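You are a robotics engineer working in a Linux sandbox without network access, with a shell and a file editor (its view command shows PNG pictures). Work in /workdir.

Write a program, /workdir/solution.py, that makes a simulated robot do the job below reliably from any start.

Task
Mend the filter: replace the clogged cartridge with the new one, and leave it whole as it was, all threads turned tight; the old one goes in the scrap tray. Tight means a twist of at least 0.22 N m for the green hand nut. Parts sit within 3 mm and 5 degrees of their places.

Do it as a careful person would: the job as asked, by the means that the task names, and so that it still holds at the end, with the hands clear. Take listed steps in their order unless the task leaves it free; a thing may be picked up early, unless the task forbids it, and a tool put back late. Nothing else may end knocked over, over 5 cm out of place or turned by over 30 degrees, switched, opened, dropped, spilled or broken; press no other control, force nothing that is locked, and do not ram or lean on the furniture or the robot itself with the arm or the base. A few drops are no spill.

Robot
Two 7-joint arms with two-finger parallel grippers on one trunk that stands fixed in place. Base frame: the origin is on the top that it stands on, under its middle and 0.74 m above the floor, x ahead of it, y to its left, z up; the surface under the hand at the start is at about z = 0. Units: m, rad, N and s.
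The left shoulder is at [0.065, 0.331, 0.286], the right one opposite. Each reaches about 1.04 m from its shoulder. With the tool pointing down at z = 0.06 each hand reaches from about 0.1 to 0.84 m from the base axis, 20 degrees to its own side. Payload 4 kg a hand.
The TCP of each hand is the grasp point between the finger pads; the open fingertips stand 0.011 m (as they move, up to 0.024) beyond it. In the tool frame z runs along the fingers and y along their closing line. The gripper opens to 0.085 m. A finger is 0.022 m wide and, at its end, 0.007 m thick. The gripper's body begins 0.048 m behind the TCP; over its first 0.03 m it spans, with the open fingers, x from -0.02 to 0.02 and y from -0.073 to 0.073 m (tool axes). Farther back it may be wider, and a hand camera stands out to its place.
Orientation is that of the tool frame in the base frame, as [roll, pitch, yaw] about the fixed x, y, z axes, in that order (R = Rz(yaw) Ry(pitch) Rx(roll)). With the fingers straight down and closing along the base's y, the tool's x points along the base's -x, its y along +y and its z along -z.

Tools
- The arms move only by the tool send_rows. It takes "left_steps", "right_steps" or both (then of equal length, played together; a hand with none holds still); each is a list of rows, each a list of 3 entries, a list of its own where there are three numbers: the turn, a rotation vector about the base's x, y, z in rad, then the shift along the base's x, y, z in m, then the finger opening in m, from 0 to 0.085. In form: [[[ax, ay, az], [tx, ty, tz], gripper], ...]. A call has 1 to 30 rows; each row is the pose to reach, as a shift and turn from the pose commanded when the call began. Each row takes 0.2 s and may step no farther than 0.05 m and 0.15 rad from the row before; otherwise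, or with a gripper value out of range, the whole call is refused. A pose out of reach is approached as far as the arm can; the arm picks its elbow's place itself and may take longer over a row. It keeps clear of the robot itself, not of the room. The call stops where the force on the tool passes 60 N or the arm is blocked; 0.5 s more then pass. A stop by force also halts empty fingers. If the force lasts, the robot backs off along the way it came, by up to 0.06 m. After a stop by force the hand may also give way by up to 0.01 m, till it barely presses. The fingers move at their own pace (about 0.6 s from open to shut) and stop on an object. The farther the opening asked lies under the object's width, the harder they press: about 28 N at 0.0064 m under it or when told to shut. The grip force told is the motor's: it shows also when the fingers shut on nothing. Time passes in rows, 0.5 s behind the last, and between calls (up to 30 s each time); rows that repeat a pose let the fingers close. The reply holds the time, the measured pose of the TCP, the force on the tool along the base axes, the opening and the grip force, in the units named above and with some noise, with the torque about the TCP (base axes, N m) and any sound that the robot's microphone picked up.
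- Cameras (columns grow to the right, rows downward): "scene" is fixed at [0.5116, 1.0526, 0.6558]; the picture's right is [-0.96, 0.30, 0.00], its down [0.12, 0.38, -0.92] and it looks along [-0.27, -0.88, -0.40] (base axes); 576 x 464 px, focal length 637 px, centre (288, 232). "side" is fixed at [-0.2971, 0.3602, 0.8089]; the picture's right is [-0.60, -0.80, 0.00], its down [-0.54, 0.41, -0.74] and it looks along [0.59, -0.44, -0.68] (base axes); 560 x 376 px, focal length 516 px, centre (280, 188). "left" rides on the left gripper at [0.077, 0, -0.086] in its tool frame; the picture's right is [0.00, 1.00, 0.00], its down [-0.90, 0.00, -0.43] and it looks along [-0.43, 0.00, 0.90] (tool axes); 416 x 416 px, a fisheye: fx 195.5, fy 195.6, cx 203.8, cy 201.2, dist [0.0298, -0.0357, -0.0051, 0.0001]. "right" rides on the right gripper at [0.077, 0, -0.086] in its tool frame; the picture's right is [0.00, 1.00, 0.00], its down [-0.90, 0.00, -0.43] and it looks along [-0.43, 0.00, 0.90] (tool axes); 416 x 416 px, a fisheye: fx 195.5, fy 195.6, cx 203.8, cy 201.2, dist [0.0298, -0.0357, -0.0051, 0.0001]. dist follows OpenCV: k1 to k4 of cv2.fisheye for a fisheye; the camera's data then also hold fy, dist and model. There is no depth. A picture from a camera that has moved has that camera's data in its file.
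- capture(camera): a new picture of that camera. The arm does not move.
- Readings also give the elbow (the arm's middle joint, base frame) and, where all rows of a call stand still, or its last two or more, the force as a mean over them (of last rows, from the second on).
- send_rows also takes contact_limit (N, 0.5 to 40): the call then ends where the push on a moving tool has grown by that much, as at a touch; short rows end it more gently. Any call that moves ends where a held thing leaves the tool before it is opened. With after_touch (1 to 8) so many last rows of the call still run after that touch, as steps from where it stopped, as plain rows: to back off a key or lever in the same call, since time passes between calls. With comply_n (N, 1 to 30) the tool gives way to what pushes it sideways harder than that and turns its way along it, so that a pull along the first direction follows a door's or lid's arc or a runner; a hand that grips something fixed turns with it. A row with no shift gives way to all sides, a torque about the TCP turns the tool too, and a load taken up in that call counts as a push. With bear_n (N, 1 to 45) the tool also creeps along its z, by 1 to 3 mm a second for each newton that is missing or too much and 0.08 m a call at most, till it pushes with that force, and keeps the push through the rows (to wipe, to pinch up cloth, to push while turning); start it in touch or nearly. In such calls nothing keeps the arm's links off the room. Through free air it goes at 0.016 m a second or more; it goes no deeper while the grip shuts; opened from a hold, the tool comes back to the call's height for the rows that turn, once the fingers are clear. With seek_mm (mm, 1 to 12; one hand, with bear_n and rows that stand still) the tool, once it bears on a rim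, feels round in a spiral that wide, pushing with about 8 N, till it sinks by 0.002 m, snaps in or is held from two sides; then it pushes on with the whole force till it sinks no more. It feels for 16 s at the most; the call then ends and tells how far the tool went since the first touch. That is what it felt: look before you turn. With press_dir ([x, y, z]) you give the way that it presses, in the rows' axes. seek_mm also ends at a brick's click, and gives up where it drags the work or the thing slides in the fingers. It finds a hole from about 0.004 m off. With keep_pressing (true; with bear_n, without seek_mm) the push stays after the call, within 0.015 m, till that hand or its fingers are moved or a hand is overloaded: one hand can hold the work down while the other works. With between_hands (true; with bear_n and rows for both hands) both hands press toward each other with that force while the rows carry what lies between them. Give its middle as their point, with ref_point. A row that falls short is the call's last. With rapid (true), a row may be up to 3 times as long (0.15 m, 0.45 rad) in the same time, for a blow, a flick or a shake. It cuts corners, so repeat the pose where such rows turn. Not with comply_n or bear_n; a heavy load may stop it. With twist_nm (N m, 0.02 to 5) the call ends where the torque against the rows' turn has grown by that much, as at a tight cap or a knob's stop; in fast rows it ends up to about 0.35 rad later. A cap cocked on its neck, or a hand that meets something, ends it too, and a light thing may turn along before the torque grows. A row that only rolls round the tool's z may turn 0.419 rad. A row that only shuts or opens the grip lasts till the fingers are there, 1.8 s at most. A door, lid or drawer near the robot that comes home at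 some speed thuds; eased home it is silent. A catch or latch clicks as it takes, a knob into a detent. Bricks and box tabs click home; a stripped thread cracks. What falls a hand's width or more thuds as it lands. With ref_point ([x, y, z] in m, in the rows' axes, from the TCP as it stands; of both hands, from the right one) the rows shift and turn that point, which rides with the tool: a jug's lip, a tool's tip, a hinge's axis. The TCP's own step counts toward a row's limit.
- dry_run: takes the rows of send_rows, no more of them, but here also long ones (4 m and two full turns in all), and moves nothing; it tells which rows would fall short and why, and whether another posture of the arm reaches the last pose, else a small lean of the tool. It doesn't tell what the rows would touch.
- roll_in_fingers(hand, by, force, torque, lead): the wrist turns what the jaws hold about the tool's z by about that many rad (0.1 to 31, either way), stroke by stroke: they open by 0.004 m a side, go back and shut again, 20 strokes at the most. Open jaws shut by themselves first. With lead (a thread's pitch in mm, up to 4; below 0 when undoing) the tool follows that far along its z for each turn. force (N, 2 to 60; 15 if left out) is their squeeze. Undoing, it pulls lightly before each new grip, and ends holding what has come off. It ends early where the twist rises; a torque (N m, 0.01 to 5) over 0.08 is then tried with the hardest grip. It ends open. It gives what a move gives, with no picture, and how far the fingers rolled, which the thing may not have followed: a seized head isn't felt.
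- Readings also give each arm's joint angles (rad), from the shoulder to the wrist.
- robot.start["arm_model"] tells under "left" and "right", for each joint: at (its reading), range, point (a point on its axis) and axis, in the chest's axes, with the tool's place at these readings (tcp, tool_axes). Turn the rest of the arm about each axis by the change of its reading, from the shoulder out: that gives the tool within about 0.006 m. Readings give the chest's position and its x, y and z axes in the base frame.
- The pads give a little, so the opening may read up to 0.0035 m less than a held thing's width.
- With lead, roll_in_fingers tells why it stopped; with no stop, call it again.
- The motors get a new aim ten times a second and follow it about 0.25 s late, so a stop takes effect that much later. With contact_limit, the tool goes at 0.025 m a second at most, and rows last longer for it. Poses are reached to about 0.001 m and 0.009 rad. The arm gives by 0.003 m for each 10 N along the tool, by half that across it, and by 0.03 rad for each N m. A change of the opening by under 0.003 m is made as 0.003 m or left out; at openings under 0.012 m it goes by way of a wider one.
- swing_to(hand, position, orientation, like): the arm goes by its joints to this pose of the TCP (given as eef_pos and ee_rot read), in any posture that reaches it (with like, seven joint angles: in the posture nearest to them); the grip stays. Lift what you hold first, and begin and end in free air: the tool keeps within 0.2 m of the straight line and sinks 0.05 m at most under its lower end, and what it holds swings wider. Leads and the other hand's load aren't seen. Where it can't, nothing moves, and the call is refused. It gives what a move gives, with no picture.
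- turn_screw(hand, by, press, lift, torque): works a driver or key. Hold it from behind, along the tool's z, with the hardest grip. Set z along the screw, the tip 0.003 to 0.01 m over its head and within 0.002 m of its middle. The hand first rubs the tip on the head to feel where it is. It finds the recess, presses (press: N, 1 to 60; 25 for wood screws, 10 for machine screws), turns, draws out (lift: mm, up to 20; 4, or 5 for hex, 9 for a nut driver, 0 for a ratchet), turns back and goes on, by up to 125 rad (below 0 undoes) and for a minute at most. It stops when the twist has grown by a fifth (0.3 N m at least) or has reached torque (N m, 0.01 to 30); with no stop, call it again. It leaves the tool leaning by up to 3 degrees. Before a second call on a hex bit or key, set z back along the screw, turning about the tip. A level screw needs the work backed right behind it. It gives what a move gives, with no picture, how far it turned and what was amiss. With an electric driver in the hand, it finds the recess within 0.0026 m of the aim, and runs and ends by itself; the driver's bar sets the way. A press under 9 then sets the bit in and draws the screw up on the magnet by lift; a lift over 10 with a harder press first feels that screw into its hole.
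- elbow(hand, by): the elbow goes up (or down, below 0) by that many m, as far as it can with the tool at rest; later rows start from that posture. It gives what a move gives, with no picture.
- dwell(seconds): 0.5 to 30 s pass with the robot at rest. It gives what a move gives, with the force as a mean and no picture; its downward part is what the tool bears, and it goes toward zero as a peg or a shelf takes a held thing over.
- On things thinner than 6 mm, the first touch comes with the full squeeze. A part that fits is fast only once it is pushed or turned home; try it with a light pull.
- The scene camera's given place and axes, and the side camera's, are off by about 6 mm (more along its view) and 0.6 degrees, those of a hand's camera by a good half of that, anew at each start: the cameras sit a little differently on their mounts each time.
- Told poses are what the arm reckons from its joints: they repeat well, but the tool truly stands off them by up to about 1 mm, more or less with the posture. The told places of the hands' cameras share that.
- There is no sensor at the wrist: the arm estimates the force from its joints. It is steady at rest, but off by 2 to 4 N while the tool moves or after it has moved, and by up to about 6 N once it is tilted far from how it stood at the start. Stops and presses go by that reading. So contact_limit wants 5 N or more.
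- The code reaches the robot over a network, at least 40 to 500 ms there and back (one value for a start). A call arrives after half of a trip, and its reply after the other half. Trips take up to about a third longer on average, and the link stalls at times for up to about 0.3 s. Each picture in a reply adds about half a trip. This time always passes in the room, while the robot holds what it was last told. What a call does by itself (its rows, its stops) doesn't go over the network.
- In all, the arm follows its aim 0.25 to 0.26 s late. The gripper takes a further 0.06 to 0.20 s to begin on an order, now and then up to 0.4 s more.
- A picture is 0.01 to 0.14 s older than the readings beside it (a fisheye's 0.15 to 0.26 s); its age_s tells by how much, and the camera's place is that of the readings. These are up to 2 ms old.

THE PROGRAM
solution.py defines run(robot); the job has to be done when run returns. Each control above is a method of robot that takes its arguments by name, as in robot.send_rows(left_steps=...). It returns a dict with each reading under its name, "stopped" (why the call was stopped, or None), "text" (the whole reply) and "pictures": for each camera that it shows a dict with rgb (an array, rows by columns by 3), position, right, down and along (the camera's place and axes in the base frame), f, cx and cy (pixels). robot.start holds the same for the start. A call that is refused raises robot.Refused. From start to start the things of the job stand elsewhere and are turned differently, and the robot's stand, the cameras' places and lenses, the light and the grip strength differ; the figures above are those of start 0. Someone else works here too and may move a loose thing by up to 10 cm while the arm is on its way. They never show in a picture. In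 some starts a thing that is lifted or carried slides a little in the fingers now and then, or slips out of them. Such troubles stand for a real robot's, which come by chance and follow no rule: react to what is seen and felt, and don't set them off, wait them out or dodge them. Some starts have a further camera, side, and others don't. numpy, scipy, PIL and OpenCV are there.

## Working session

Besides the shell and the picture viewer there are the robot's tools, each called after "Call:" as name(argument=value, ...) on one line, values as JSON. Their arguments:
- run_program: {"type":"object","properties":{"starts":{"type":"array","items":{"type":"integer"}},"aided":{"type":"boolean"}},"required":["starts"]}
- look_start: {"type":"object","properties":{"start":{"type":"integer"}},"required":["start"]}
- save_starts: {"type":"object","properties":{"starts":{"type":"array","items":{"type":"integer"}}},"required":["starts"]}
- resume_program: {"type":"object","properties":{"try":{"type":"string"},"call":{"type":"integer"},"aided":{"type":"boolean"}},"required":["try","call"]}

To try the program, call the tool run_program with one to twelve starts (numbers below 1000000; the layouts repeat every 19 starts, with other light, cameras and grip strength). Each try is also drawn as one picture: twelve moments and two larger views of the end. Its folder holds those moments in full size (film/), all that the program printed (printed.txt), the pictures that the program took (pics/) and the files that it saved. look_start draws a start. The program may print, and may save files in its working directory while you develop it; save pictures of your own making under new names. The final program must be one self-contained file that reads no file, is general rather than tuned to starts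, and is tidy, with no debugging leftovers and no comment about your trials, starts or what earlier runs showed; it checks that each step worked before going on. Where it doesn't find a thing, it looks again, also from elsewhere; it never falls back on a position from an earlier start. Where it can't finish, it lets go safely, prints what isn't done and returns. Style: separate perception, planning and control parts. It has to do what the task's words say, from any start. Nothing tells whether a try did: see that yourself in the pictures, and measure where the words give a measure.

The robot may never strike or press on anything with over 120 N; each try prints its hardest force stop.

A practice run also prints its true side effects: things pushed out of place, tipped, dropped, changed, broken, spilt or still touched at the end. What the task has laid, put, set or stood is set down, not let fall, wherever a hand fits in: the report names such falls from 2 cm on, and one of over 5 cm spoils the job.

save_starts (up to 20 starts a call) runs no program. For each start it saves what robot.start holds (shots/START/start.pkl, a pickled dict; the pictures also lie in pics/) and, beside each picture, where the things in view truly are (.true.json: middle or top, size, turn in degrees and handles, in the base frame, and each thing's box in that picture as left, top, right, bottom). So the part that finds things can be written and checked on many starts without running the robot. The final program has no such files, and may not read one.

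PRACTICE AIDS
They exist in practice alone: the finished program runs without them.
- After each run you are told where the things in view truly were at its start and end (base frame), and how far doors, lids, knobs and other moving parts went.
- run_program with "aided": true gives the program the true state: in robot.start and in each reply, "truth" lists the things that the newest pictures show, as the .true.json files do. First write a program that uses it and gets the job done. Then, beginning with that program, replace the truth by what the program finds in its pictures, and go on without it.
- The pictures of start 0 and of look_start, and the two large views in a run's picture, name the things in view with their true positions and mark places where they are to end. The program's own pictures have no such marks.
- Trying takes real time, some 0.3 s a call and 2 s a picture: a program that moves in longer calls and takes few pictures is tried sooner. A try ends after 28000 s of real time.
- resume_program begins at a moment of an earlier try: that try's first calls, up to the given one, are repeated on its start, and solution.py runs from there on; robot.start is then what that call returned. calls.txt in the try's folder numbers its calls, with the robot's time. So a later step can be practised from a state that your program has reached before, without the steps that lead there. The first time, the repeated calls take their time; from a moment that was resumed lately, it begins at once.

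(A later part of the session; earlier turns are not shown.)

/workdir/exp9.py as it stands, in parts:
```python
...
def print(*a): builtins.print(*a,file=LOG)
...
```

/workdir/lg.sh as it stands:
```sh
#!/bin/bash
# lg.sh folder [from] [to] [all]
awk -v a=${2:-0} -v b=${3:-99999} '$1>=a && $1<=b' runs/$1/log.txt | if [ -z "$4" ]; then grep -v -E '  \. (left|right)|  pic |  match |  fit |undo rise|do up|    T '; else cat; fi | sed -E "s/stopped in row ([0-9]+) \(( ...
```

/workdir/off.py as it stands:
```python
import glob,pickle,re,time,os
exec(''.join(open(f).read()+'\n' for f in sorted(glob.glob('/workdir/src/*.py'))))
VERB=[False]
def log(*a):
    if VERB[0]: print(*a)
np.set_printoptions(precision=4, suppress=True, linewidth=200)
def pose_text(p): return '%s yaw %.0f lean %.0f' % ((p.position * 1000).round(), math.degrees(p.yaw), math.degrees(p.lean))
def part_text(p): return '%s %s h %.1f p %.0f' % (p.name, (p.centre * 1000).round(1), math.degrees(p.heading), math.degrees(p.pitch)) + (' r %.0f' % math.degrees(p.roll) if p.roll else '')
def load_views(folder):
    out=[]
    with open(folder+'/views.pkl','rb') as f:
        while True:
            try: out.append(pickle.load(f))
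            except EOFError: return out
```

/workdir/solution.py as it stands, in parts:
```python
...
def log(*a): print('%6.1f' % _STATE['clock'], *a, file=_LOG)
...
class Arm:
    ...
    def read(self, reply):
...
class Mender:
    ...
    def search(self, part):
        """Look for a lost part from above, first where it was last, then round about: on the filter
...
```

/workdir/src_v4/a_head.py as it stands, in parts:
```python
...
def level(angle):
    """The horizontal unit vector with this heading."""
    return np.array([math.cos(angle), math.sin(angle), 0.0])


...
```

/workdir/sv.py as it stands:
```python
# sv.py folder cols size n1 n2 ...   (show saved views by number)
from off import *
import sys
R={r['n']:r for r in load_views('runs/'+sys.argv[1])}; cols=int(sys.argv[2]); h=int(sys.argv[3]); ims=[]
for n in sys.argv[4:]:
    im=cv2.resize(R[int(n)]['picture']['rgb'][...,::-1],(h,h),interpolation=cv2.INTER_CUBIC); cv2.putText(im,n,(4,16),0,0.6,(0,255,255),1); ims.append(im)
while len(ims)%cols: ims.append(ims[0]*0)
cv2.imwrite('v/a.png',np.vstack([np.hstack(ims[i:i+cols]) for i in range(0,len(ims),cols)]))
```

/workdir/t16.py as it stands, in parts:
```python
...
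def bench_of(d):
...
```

Call:
run_program(starts=[20,21,22,26,28,29,31,46], aided=true)

```text
start 20: the program ran to its end; ended at 789 s after 413 calls; force stops 0; side effects: none; picture: runs/032_start20/film.png
truly, at the start (base frame, m): new cartridge middle [0.27, 0.219, 0.048], turned 87.0 degrees; filter bell middle [0.189, 0.07, 0.101], turned -90.0 degrees; clamp yoke middle [0.189, 0.07, 0.146], turned -90.0 degrees; green hand nut middle [0.189, 0.126, 0.165], turned -90.0 degrees; green hand nut middle [0.189, 0.014, 0.165], turned -90.0 degrees; scrap tray top [0.133, -0.161, 0.004], turned 97.0 degrees; filter leaflet middle [0.462, 0.175, 0.133], turned -84.0 degrees; scrap tray middle [0.133, -0.161, 0.018], turned -83.0 degrees
truly, at the end (base frame, m): new cartridge middle [0.334, 0.333, 0.02], turned 1.0 degrees; filter bell middle [0.229, 0.426, 0.028], turned -8.0 degrees; clamp yoke middle [0.352, -0.202, 0.013], turned -135.0 degrees; green hand nut middle [0.31, -0.01, 0.015], turned -180.0 degrees; green hand nut middle [0.319, -0.117, 0.013], turned -45.0 degrees; clogged cartridge middle [0.131, -0.165, 0.052], turned -90.0 degrees; scrap tray top [0.133, -0.161, 0.004], turned 97.0 degrees
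truly, parts that move: mailer right inner wall turns from 90 (shut) to 0 (open) degrees: 0 at the start, 0 to 0 on the way, 0 at the end; mailer right wall top turns from 90 (shut) to 0 (open) degrees: 0 at the start, 0 to 0 on the way, 0 at the end; mailer right lid wing turns from 90 (shut) to 0 (open) degrees: 0 at the start, 0 to 0 on the way, 0 at the end; mailer right back ear turns from 90 (shut) to 0 (open) degrees: 0 at the start, 0 to 0 on the way, 0 at the end; mailer right outer wall turns from 90 (shut) to 0 (open) degrees: -0 at the start, -0 to -0 on the way, -0 at the end
Trouble: the left nut slipped out of the fingers.
Trouble: the yoke slipped out of the fingers.
Trouble: the bell slipped out of the fingers.
Trouble: no hand gets to the new cartridge.
Trouble: no hand gets to the new cartridge.
Trouble: no hand gets to the new cartridge.
Trouble: no hand gets to the new cartridge.
Trouble: no hand gets to the new cartridge.
Trouble: no hand gets to the new cartridge.
Not done: fit the new cartridge; fit the bell; fit the yoke; screw on the right nut; screw on the left nut; check that the right nut is tight; check that the left nut is tight; check that the clogged cartridge is in the tray.

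start 21: the program ran to its end; ended at 1420 s after 732 calls; force stops 0; side effects: none; picture: runs/032_start21/film.png
truly, at the start (base frame, m): new cartridge middle [0.228, 0.16, 0.048], turned -36.0 degrees; filter bell middle [0.139, 0.02, 0.101], turned -90.0 degrees; clamp yoke middle [0.139, 0.02, 0.146], turned -90.0 degrees; green hand nut middle [0.139, 0.076, 0.165], turned -90.0 degrees; green hand nut middle [0.139, -0.036, 0.165], turned -90.0 degrees; scrap tray top [0.269, -0.095, 0.004], turned 89.0 degrees; filter leaflet middle [0.428, 0.256, 0.133], turned -86.0 degrees
truly, at the end (base frame, m): new cartridge middle [0.139, 0.02, 0.088], turned -53.0 degrees; filter bell middle [0.14, 0.02, 0.1], turned -68.0 degrees; clamp yoke middle [0.14, 0.02, 0.146], turned -90.0 degrees; green hand nut middle [0.139, 0.076, 0.165], turned 148.0 degrees; green hand nut middle [0.139, -0.036, 0.165], turned -93.0 degrees; clogged cartridge middle [0.274, -0.095, 0.052], turned -87.0 degrees; scrap tray top [0.269, -0.096, 0.004], turned 90.0 degrees
Trouble: the bell slipped out of the fingers.
Trouble: the new cartridge slipped out of the fingers.
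Trouble: the yoke slipped out of the fingers.
Trouble: the right nut slipped out of the fingers.
The filter is mended.

start 22: the program ran to its end; ended at 2649 s after 1571 calls; force stops 0; side effects: fh nut1 on the floor; picture: runs/032_start22/film.png
truly, at the start (base frame, m): new cartridge middle [0.284, 0.1, 0.048], turned 138.0 degrees; filter bell middle [0.189, -0.03, 0.101], turned -90.0 degrees; clamp yoke middle [0.189, -0.03, 0.146], turned -90.0 degrees; green hand nut middle [0.189, 0.026, 0.165], turned -90.0 degrees; green hand nut middle [0.189, -0.086, 0.165], turned -90.0 degrees; scrap tray top [0.34, -0.118, 0.004], turned 57.0 degrees; filter leaflet middle [0.472, 0.208, 0.133], turned -87.0 degrees; scrap tray middle [0.34, -0.118, 0.018], turned -123.0 degrees
truly, at the end (base frame, m): new cartridge middle [0.284, 0.1, 0.048], turned 138.0 degrees; filter bell middle [0.189, -0.03, 0.101], turned -90.0 degrees; clamp yoke middle [0.189, -0.03, 0.146], turned -90.0 degrees; green hand nut middle [0.189, 0.026, 0.165], turned -90.0 degrees; green hand nut middle [-0.062, 0.098, -0.725], turned -178.0 degrees; scrap tray top [0.34, -0.118, 0.004], turned 57.0 degrees
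truly, parts that move: mailer right inner wall turns from 90 (shut) to 0 (open) degrees: 0 at the start, 0 to 0 on the way, 0 at the end; mailer right lid wing turns from 90 (shut) to 0 (open) degrees: 0 at the start, 0 to 0 on the way, 0 at the end; mailer right back ear turns from 90 (shut) to 0 (open) degrees: 0 at the start, 0 to 0 on the way, 0 at the end; mailer right wall top turns from 90 (shut) to 0 (open) degrees: 0 at the start, 0 to 0 on the way, 0 at the end; mailer right outer wall turns from 90 (shut) to 0 (open) degrees: -0 at the start, -0 to -0 on the way, -0 at the end; mailer right front ear turns from 90 (shut) to 0 (open) degrees: -0 at the start, -0 to -0 on the way, -0 at the end; mailer lid turns from 90 (shut) to 0 (open) degrees: -0 at the start, -0 to -0 on the way, -0 at the end; mailer back wall turns from 90 (shut) to 0 (open) degrees: -0 at the start, -0 to -0 on the way, -0 at the end
Trouble: the right nut slipped out of the fingers.
Trouble: the right nut is not to be seen.
Trouble: the right nut is not to be seen.
Trouble: the right nut is not to be seen.
Trouble: the right nut is not to be seen.
Trouble: the right nut is not to be seen.
Not done: take off the right nut; take off the left nut; take off the yoke; take off the bell; scrap the clogged cartridge; fit the new cartridge; fit the bell; fit the yoke; screw on the right nut; screw on the left nut; check that the right nut is tight; check that the left nut is tight; check that the clogged cartridge is in the tray.

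start 26: the program ran to its end; ended at 1556 s after 818 calls; force stops 0; side effects: fh old was dropped, not set down; fh yoke was dropped, not set down; fh bell was dropped, not set down; picture: runs/032_start26/film.png
truly, at the start (base frame, m): new cartridge middle [0.186, 0.186, 0.048], turned -166.0 degrees; filter bell middle [0.189, -0.03, 0.101], turned -90.0 degrees; clamp yoke middle [0.189, -0.03, 0.146], turned -90.0 degrees; green hand nut middle [0.189, 0.026, 0.165], turned -90.0 degrees; green hand nut middle [0.189, -0.086, 0.165], turned -90.0 degrees; scrap tray top [0.211, -0.225, 0.004], turned 68.0 degrees; filter leaflet middle [0.46, 0.198, 0.133], turned -98.0 degrees; scrap tray middle [0.211, -0.225, 0.018], turned -112.0 degrees
truly, at the end (base frame, m): new cartridge middle [0.189, -0.029, 0.088], turned 173.0 degrees; filter bell middle [0.189, -0.03, 0.1], turned -62.0 degrees; clamp yoke middle [0.189, -0.03, 0.146], turned -91.0 degrees; green hand nut middle [0.189, 0.026, 0.165], turned -134.0 degrees; green hand nut middle [0.189, -0.086, 0.165], turned 102.0 degrees; clogged cartridge middle [0.213, -0.227, 0.052], turned 94.0 degrees; scrap tray top [0.211, -0.225, 0.004], turned 68.0 degrees
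truly, parts that move: mailer right inner wall turns from 90 (shut) to 0 (open) degrees: 0 at the start, 0 to 0 on the way, 0 at the end; mailer right lid wing turns from 90 (shut) to 0 (open) degrees: 0 at the start, 0 to 0 on the way, 0 at the end; mailer right wall top turns from 90 (shut) to 0 (open) degrees: 0 at the start, 0 to 0 on the way, 0 at the end; mailer right back ear turns from 90 (shut) to 0 (open) degrees: 0 at the start, 0 to 0 on the way, 0 at the end; mailer right outer wall turns from 90 (shut) to 0 (open) degrees: -0 at the start, -0 to -0 on the way, -0 at the end; mailer right front ear turns from 90 (shut) to 0 (open) degrees: -0 at the start, -0 to -0 on the way, -0 at the end
Trouble: the right nut slipped out of the fingers.
Trouble: the yoke slipped out of the fingers.
Trouble: the clogged cartridge slipped out of the fingers.
Trouble: the new cartridge slipped out of the fingers.
Trouble: the bell slipped out of the fingers.
Trouble: the yoke slipped out of the fingers.
Trouble: the right nut slipped out of the fingers.
The filter is mended.

start 28: the program ran to its end; ended at 662 s after 360 calls; force stops 0; side effects: none; picture: runs/032_start28/film.png
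truly, at the start (base frame, m): new cartridge middle [0.162, 0.231, 0.048], turned 64.0 degrees; filter bell middle [0.189, 0.07, 0.101], turned -90.0 degrees; clamp yoke middle [0.189, 0.07, 0.146], turned -90.0 degrees; green hand nut middle [0.189, 0.126, 0.165], turned -90.0 degrees; green hand nut middle [0.189, 0.014, 0.165], turned -90.0 degrees; scrap tray top [0.331, -0.134, 0.004], turned 112.0 degrees; filter leaflet middle [0.456, 0.218, 0.133], turned -78.0 degrees; scrap tray middle [0.331, -0.134, 0.018], turned -68.0 degrees
truly, at the end (base frame, m): new cartridge middle [0.189, 0.07, 0.088], turned 78.0 degrees; filter bell middle [0.357, 0.122, 0.028], turned 13.0 degrees; clamp yoke middle [0.304, 0.135, 0.006], turned -90.0 degrees; green hand nut middle [0.305, 0.0, 0.013], turned 20.0 degrees; green hand nut middle [0.149, -0.14, 0.013], turned -90.0 degrees; clogged cartridge middle [0.329, -0.138, 0.052], turned -87.0 degrees; scrap tray top [0.331, -0.136, 0.004], turned 111.0 degrees
Trouble: the bell slipped out of the fingers.
Trouble: the bell slipped out of the fingers.
Trouble: no hand gets to the bell.
Trouble: no hand gets to the bell.
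Trouble: no hand gets to the bell.
Trouble: no hand gets to the bell.
Trouble: no hand gets to the bell.
Not done: fit the bell; fit the yoke; screw on the right nut; screw on the left nut; check that the right nut is tight; check that the left nut is tight; check that the clogged cartridge is in the tray.

start 29: the program ran to its end; ended at 1540 s after 808 calls; force stops 0; side effects: none; picture: runs/032_start29/film.png
truly, at the start (base frame, m): new cartridge middle [0.213, 0.279, 0.048], turned 68.0 degrees; filter bell middle [0.189, 0.02, 0.101], turned -90.0 degrees; clamp yoke middle [0.189, 0.02, 0.146], turned -90.0 degrees; green hand nut middle [0.189, 0.076, 0.165], turned -90.0 degrees; green hand nut middle [0.189, -0.036, 0.165], turned -90.0 degrees; scrap tray top [0.334, -0.143, 0.004], turned 85.0 degrees; scrap tray middle [0.334, -0.143, 0.018], turned -95.0 degrees; filter leaflet middle [0.472, 0.18, 0.133], turned -85.0 degrees
truly, at the end (base frame, m): new cartridge middle [0.189, 0.02, 0.088], turned 61.0 degrees; filter bell middle [0.189, 0.021, 0.1], turned 34.0 degrees; clamp yoke middle [0.189, 0.02, 0.146], turned 90.0 degrees; green hand nut middle [0.189, 0.076, 0.165], turned 99.0 degrees; green hand nut middle [0.189, -0.036, 0.165], turned 85.0 degrees; clogged cartridge middle [0.338, -0.143, 0.052], turned -90.0 degrees; scrap tray top [0.334, -0.143, 0.004], turned 85.0 degrees
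truly, parts that move: mailer right inner wall turns from 90 (shut) to 0 (open) degrees: 0 at the start, 0 to 0 on the way, 0 at the end
Trouble: the yoke slipped out of the fingers.
Trouble: the bell slipped out of the fingers.
Trouble: the yoke slipped out of the fingers.
Trouble: the right nut slipped out of the fingers.
Trouble: the left nut slipped out of the fingers.
Trouble: the fingers met something on their way to the left nut.
Trouble: the left nut slipped out of the fingers.
The filter is mended.

start 31: the program ran to its end; ended at 1362 s after 861 calls; force stops 0; side effects: fh yoke was dropped, not set down; fh bell was dropped, not set down; picture: runs/032_start31/film.png
truly, at the start (base frame, m): new cartridge middle [0.133, 0.182, 0.048], turned 174.0 degrees; filter bell middle [0.139, 0.02, 0.101], turned -90.0 degrees; clamp yoke middle [0.139, 0.02, 0.146], turned -90.0 degrees; green hand nut middle [0.139, 0.076, 0.165], turned -90.0 degrees; green hand nut middle [0.139, -0.036, 0.165], turned -90.0 degrees; scrap tray top [0.034, -0.164, 0.004], turned 123.0 degrees; filter leaflet middle [0.393, 0.262, 0.133], turned -85.0 degrees
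truly, at the end (base frame, m): new cartridge middle [0.139, 0.02, 0.088], turned -156.0 degrees; filter bell middle [0.139, 0.02, 0.101], turned -120.0 degrees; clamp yoke middle [0.139, 0.02, 0.146], turned -89.0 degrees; green hand nut middle [0.369, -0.099, 0.015], turned 46.0 degrees; green hand nut middle [0.057, -0.045, 0.015], turned -91.0 degrees; clogged cartridge middle [0.033, -0.166, 0.052], turned -165.0 degrees; scrap tray top [0.033, -0.165, 0.004], turned 123.0 degrees
Trouble: the right nut slipped out of the fingers.
Trouble: the left nut slipped out of the fingers.
Trouble: the yoke slipped out of the fingers.
Trouble: the bell slipped out of the fingers.
Trouble: the yoke slipped out of the fingers.
Trouble: the right nut slipped out of the fingers.
Trouble: the right nut is not to be seen.
Trouble: the fingers met something on their way to the right nut.
Trouble: the fingers met something on their way to the right nut.
Trouble: the fingers met something on their way to the right nut.
Trouble: the fingers met something on their way to the right nut.
Not done: screw on the right nut; screw on the left nut; check that the right nut is tight; check that the left nut is tight; check that the clogged cartridge is in the tray.

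start 46: the program ran to its end; ended at 1331 s after 741 calls; force stops 0; side effects: fh bell was dropped, not set down; fh yoke was dropped, not set down; picture: runs/032_start46/film.png
truly, at the start (base frame, m): new cartridge middle [0.157, -0.246, 0.048], turned 153.0 degrees; filter bell middle [0.111, -0.07, 0.101], turned 90.0 degrees; clamp yoke middle [0.111, -0.07, 0.146], turned 90.0 degrees; green hand nut middle [0.111, -0.126, 0.165], turned 90.0 degrees; green hand nut middle [0.111, -0.014, 0.165], turned 90.0 degrees; scrap tray top [0.181, 0.138, 0.004], turned -113.0 degrees; label middle [0.155, -0.575, 0.075], turned 90.0 degrees
truly, at the end (base frame, m): new cartridge middle [0.11, -0.07, 0.088], turned 109.0 degrees; filter bell middle [0.111, -0.07, 0.1], turned -19.0 degrees; clamp yoke middle [0.111, -0.069, 0.146], turned 90.0 degrees; green hand nut middle [0.111, -0.126, 0.165], turned -41.0 degrees; green hand nut middle [0.111, -0.014, 0.165], turned 80.0 degrees; clogged cartridge middle [0.177, 0.14, 0.052], turned 90.0 degrees; scrap tray top [0.168, 0.145, 0.004], turned -114.0 degrees
truly, parts that move: mailer right inner wall turns from 90 (shut) to 0 (open) degrees: 0 at the start, 0 to 0 on the way, 0 at the end; mailer right front ear turns from 90 (shut) to 0 (open) degrees: -0 at the start, -0 to -0 on the way, -0 at the end; mailer right outer wall turns from 90 (shut) to 0 (open) degrees: -0 at the start, -0 to -0 on the way, -0 at the end; mailer right wall top turns from 90 (shut) to 0 (open) degrees: 0 at the start, 0 to 0 on the way, 0 at the end; mailer right back ear turns from 90 (shut) to 0 (open) degrees: 0 at the start, 0 to 0 on the way, 0 at the end; mailer right lid wing turns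 from 90 (shut) to 0 (open) degrees: 0 at the start, 0 to 0 on the way, 0 at the end
Trouble: the left nut slipped out of the fingers.
Trouble: the yoke slipped out of the fingers.
Trouble: the bell slipped out of the fingers.
Trouble: the bell slipped out of the fingers.
The filter is mended.
```

```bash
cd /workdir && cp final_v2.py solution.py; cat > t29.py <<'E'
# for each hook drop: last place in hand, landing place; for each own release: the fall
import sys,re,glob
for d in sorted(glob.glob('runs/%s_start*'%sys.argv[1])):
    L=open(d+'/log.txt').read().splitlines(); out=[]
    key={'bell':'filter bell','yoke':'clamp yoke','left nut':'green','right nut':'green','new cartridge':'new cartridge','clogged cartridge':'clogged'}
    for i,l in enumerate(L):
        if 'HOOK drops' in l:
            n=l.split('drops ')[1]; nx=[x for x in L[i:i+8] if ' T '+key[n] in x]; h=[x for x in L[i:i+4] if '  . ' in x]
            out.append('%s@%s hand%s->%s'%(n[:5],l[:6].strip(),re.search(r'\[.*?\]',h[0])[0].replace('  ',' '),re.search(r'\[.*?\]',nx[0])[0] if nx else '?'))
    print(d[-2:],'; '.join(out))
E
python t29.py 032 | grep -E '^(21|26|29|31|46)'; for s in 26 31 46; do echo $s; grep 'lower short' runs/032_start$s/log.txt | awk '{printf "%s:%s ",$1,$4}'; echo; done
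```

```text
21 bell@476.9 hand[140.7 20.4 221.3]->[0.139, 0.02, 0.101]; new c@609.4 hand[240.3 74.4 226.6]->[0.229, 0.069, 0.037]; yoke@810.5 hand[220.8 -34.6 232.7]->[0.235, 0.004, 0.011]; right@909.1 hand[426.1 -79.6 198.4]->[0.378, -0.125, 0.013]
26 right@258.2 hand[ 313.6 -108.1 233. ]->[0.306, -0.107, 0.013]; yoke@494.8 hand[284.3 160.3 156.5]->[0.263, 0.16, 0.013]; clogg@640.8 hand[ 212.9 -227.  216.7]->[0.161, -0.322, 0.039]; new c@750.2 hand[183.5 189.1 270.9]->[0.184, 0.186, 0.048]; bell@826.5 hand[189.3 -29.8 242.1]->[0.063, -0.066, 0.028]; yoke@1028.3 hand[285.3 159.1 232.7]->[0.273, 0.158, 0.006]; right@1093.5 hand[ 350.7 -115.3 197.9]->[0.25, -0.134, 0.015]
29 yoke@452.8 hand[190.2 21.1 199.4]->?; bell@644.2 hand[190.1 20.7 240.4]->[0.186, 0.018, 0.106]; yoke@778.7 hand[189.2 20.4 233. ]->[0.362, -0.006, 0.006]; right@902.1 hand[190.4 -35.3 214.7]->[0.189, -0.036, 0.172]; left @1104.4 hand[218.2 87.5 233. ]->[0.378, 0.013, 0.015]
31 right@220.2 hand[214. -71.6 232.8]->[0.116, -0.09, 0.015]; left @428.7 hand[193.7 40.3 233.4]->[0.281, 0.104, 0.015]; yoke@512.4 hand[ 220.9 -188.  231.9]->[0.185, -0.172, 0.006]; bell@575.5 hand[244.2 76.2 235.8]->[0.248, -0.058, 0.028]; yoke@750.1 hand[ 209.4 -158.3 232.4]->[0.205, -0.207, 0.006]; right@809.6 hand[ 258.2 -153.2 171.9]->[0.057, -0.045, 0.015]
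46 left @387.8 hand[111.3 -14.6 212.2]->[0.111, -0.014, 0.172]; yoke@465.6 hand[ 304.4 -210.  156.1]->[0.311, -0.211, 0.013]; bell@569.0 hand[294.4 130.5 215. ]->[0.256, 0.067, 0.028]; bell@800.2 hand[ 296.7 -245.9 195.9]->[0.259, -0.266, 0.036]
26
306.3:0.1 469.4:0.4 583.9:-0.2 621.1:0.3 693.0:-0.3 723.2:-0.4 797.4:0.7 896.0:0.5 970.4:-1.6 1011.8:0.3 1076.5:-0.0 1160.3:1.0 1193.8:-0.8 1364.9:-0.4 
31
272.0:3.1 480.6:-0.1 554.0:0.1 627.1:-1.2 658.2:0.1 694.8:0.0 734.1:0.2 786.5:-0.1 
46
250.0:-0.2 445.7:1.5 544.7:0.1 672.4:13.8 727.4:0.0 767.0:0.3 862.7:-2.0 899.1:0.1 925.5:0.0 949.5:-0.6 1163.1:-0.4 
```

```bash
cd /workdir && cat > t30.py <<'E'
import sys,re,glob
for d in sorted(glob.glob('runs/%s_start*'%sys.argv[1])):
    L=open(d+'/log.txt').read().splitlines(); out=[]
    for i,l in enumerate(L):
        if 'lower short' in l:
            t=float(l[:6]); T=[x for x in L[i+1:i+12] if ' T ' in x and float(x[:6])<t+4]
            for x in T:
                n=re.search(r' T (.*?) \[',x)[1]; b=[y for y in L[:i] if ' T '+n in y][-1]
                z=lambda s: float(re.search(r', ([-\d.]+)\]',s)[1])
                if z(b)-z(x)>0.003: out.append('%s %s z %.3f->%.3f tilt %s->%s'%(t,n,z(b),z(x),b.split()[-1],x.split()[-1]))
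    print(d[-2:],out)
E
python t30.py 032; python t30.py 029; W=140 ./lg.sh 032_start46 569 700 | grep -v -E 'lookout|guess|recogn|dry' | cut -c1-130
```

```text
20 ['629.6 filter bell z 0.051->0.028 tilt 90->90', '629.6 filter bell z 0.051->0.028 tilt 90->90']
21 ['666.3 new cartridge z 0.036->0.020 tilt 71->90']
22 []
26 ['1160.3 green hand nut z 0.016->0.013 tilt 18->0']
28 []
29 []
31 []
46 ['672.4 filter bell z 0.034->0.028 tilt 98->90']
19 []
24 []
25 []
27 []
30 ['1160.1 green hand nut z 0.181->0.172 tilt 0->0']
35 ['796.7 green hand nut z 0.179->0.172 tilt 0->0']
36 []
37 []
 569.0 HOOK drops bell
 572.7 TROUBLE the bell slipped out of the fingers
 586.5     elbow [ 0.174  -0.3091  0.69  ]
 591.4     elbow [-0.0768 -0.3378  0.6839]
 600.9   found bell [261.4  76.6  27.2] h 239.8 p 90
 600.9   go the bell right cost 7.35 [216.4  -0.8  44. ] yaw 240 lean 0 3
 606.3   push bell [261.4  76.6  27.2] h 239.8 p 90 [0.0342 0.0588 0.    ]
 629.3     elbow [ 0.224  -0.3121  0.6729]
 643.1   found bell [290.9 130.7  27.2] h 239.7 p 90
 643.1   go the bell right cost 6.60 [309.8 163.1  27.2] yaw 225 lean 17 3
 648.9       pose 0.95
 648.9   sight bell [290.9 130.7  27.2] h 239.7 p 90 -> bell [291.4 130.8  27.2] h 240.2 p 90
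 654.8   in hand bell [284.6 137.4  27.2] h 240.2 p 90 -> None
 654.8   go a free spot right cost 3.00 [ 294.8 -384.    28.6] yaw 270 lean 17 3
 672.4   lower short 13.8 TOUCH
 677.0     elbow [ 0.0199 -0.561   0.635 ]
 686.2     elbow [ 0.2181 -0.0689  0.576 ]
 697.6   found bell [ 294.7 -426.9   27.2] h 271.3 p 90
 697.6 STEP scrap the clogged cartridge
 697.6   go the clogged cartridge right cost 0.39 [109.7 -70.1 123. ] yaw 255 lean 0 3
```

```bash
cd /workdir && for s in 20 28 31; do echo == $s; grep -E 'found|HOOK|push|TROUBLE' runs/032_start$s/log.txt | tail -n 12 | cut -c1-110 | awk '!s[substr($0,8)]++'| tail -6; grep ' pic ' runs/032_start$s/log.txt | tail -2 | tr -s ' ' | tr '\n' ';'; done; n() { grep ' pic ' runs/032_start$1/log.txt | tail -$2 | head -1 | awk '{print $3}'; }; python sv.py 032_start20 2 400 $(n 20 2) $(n 20 1); cp v/a.png v/b.png; python sv.py 032_start28 2 400 $(n 28 2) $(n 28 1); cp v/a.png v/c.png; python sv.py 032_start31 2 400 $(n 31 2) $(n 31 1); python - <<'E'
import cv2,numpy as np
a,b,c=[cv2.imread(f'v/{x}.png') for x in 'abc']
cv2.imwrite('v/a.png',np.vstack([np.hstack([b[:,:400],c[:,:400],a[:,:400]]),np.hstack([b[:,400:],c[:,400:],a[:,400:]])]))
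E
```

```text
== 20
 578.7 HOOK drops bell
 580.7 TROUBLE the bell slipped out of the fingers
 593.3   found bell [287.4 161.6  27.2] h 95.2 p 90
 650.4   found bell [231.9 437.8  27.2] h 262.0 p 90
 703.1   found new cartridge [334.1 333.2  20. ] h 90.9 p 90
 703.1 TROUBLE no hand gets to the new cartridge
 699.4 pic 54; 703.1 pic 55;== 28
 440.9 HOOK drops bell
 442.5 TROUBLE the bell slipped out of the fingers
 484.2   found bell [190.   70.6  89.5] h 0.0 p 0
 617.9   found bell [354.5 133.7  27.2] h 283.4 p 90
 617.9 TROUBLE no hand gets to the bell
 613.5 pic 43; 617.9 pic 44;== 31
1227.1 TROUBLE the right nut is not to be seen
1248.1   found right nut [ 57.3 -43.1  15.2] h 177.1 p 90
1259.7 TROUBLE the fingers met something on their way to the right nut
1278.6   found right nut [ 57.2 -43.   15.2] h 177.5 p 90
1309.5   found right nut [ 57.3 -42.9  15.2] h 176.3 p 90
1340.9   found right nut [ 57.4 -43.2  15.2] h 178.1 p 90
1340.9 pic 136;1351.9 pic 137;
```

View /workdir/v/a.png

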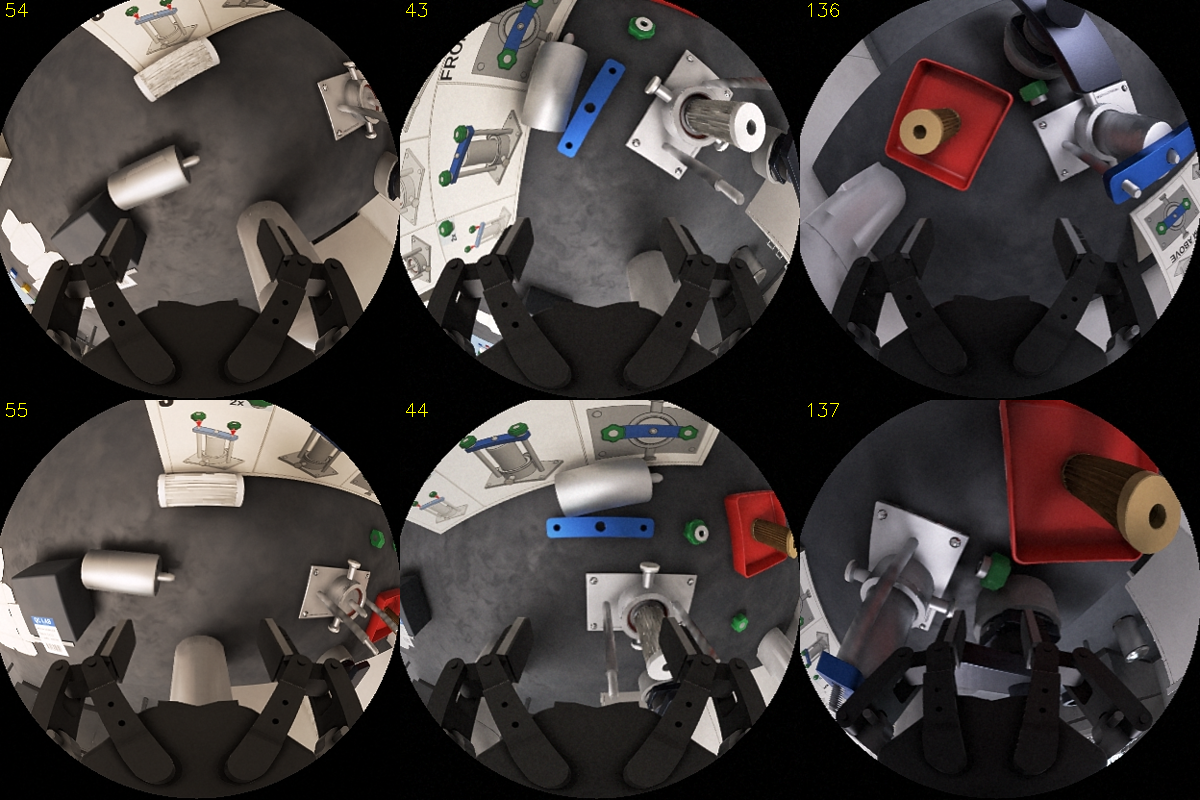

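```bash
cd /workdir && python - <<'E'
from t16 import *
import warnings; warnings.simplefilter('ignore')
for s in (20,28,21,26,46):
    d=f'runs/032_start{s}'; R=load_views(d); b=bench_of(d)
    T=[x for r in R for x in (r['truth'] or []) if 'leaflet' in x['name']]
    if not T: continue
    t=T[0]; print({k:v for k,v in t.items() if k in('centre','size','yaw','tilt')})
    c=np.array(t['centre']); n=level(math.radians(t['yaw']+90)); u=level(math.radians(t['yaw']))
    G=b.table.grid; F=b.table.foreign
    for off in (-0.15,0,0.15):
        m=(abs((G-c)@u-off)<0.004)&(F>0)&(abs((G-c)@n)<0.25); print('  foot at',round(((G[m]-c)@n).min(),3),round(((G[m]-c)@n).max(),3),end='')
    print()
E
```

```text
{'centre': [0.462, 0.175, 0.133], 'size': [0.42, 0.193, 0.265], 'yaw': -84.0, 'tilt': 0}
  foot at -0.093 0.249  foot at -0.093 0.249  foot at -0.094 0.248
{'centre': [0.456, 0.218, 0.133], 'size': [0.42, 0.193, 0.265], 'yaw': -78.0, 'tilt': 0}
  foot at -0.093 0.249  foot at -0.095 0.249  foot at -0.091 0.248
{'centre': [0.428, 0.256, 0.133], 'size': [0.42, 0.193, 0.265], 'yaw': -86.0, 'tilt': 0}
  foot at -0.098 0.248  foot at -0.094 0.248  foot at -0.094 0.247
{'centre': [0.46, 0.198, 0.133], 'size': [0.42, 0.193, 0.265], 'yaw': -98.0, 'tilt': 0}
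  foot at -0.097 0.246  foot at -0.096 0.248  foot at -0.096 0.117
{'centre': [-0.175, -0.198, 0.133], 'size': [0.42, 0.193, 0.265], 'yaw': 93.0, 'tilt': 0}
  foot at -0.092 0.248  foot at -0.09 0.246  foot at -0.093 0.248
```

```bash
cd /workdir && ls && cmp solution.py final_v2.py; wc -l src/*.py
```

```text
bells.pkl
build.py
cal.pkl
cal2.pkl
cam.py
cm.py
data.py
dbg.py
elb.py
exp1.py
exp2.py
exp3.py
exp4.py
exp5.py
exp6.py
exp7.py
exp8.py
exp9.py
final_v1.py
final_v2.py
hooks
insp.pkl
lg.sh
lib0.py
lint.py
mk.sh
montage.py
off.py
p1.py
p2.py
p3.py
pics
proto1.py
pv.py
rest.py
rows.pkl
runs
short.py
shots
show_truth.py
solution.py
src
src_v1
src_v2
src_v3
src_v4
start0
sub.py
sv.py
t1.py
t10.py
t11.py
t12.py
t13.py
t14.py
t15.py
t16.py
t17.py
t18.py
t19.py
t2.py
t20.py
t21.py
t22.py
t23.py
t24.py
t25.py
t26.py
t27.py
t28.py
t29.py
t3.py
t30.py
t4.py
t5.py
t6.py
t7.py
t8.py
t9.py
tile.py
tm.py
v
   52 src/a_head.py
  145 src/b_shapes.py
  439 src/c_perception.py
  427 src/d_planning.py
  135 src/e_control.py
  524 src/f_job.py
 1722 total
```

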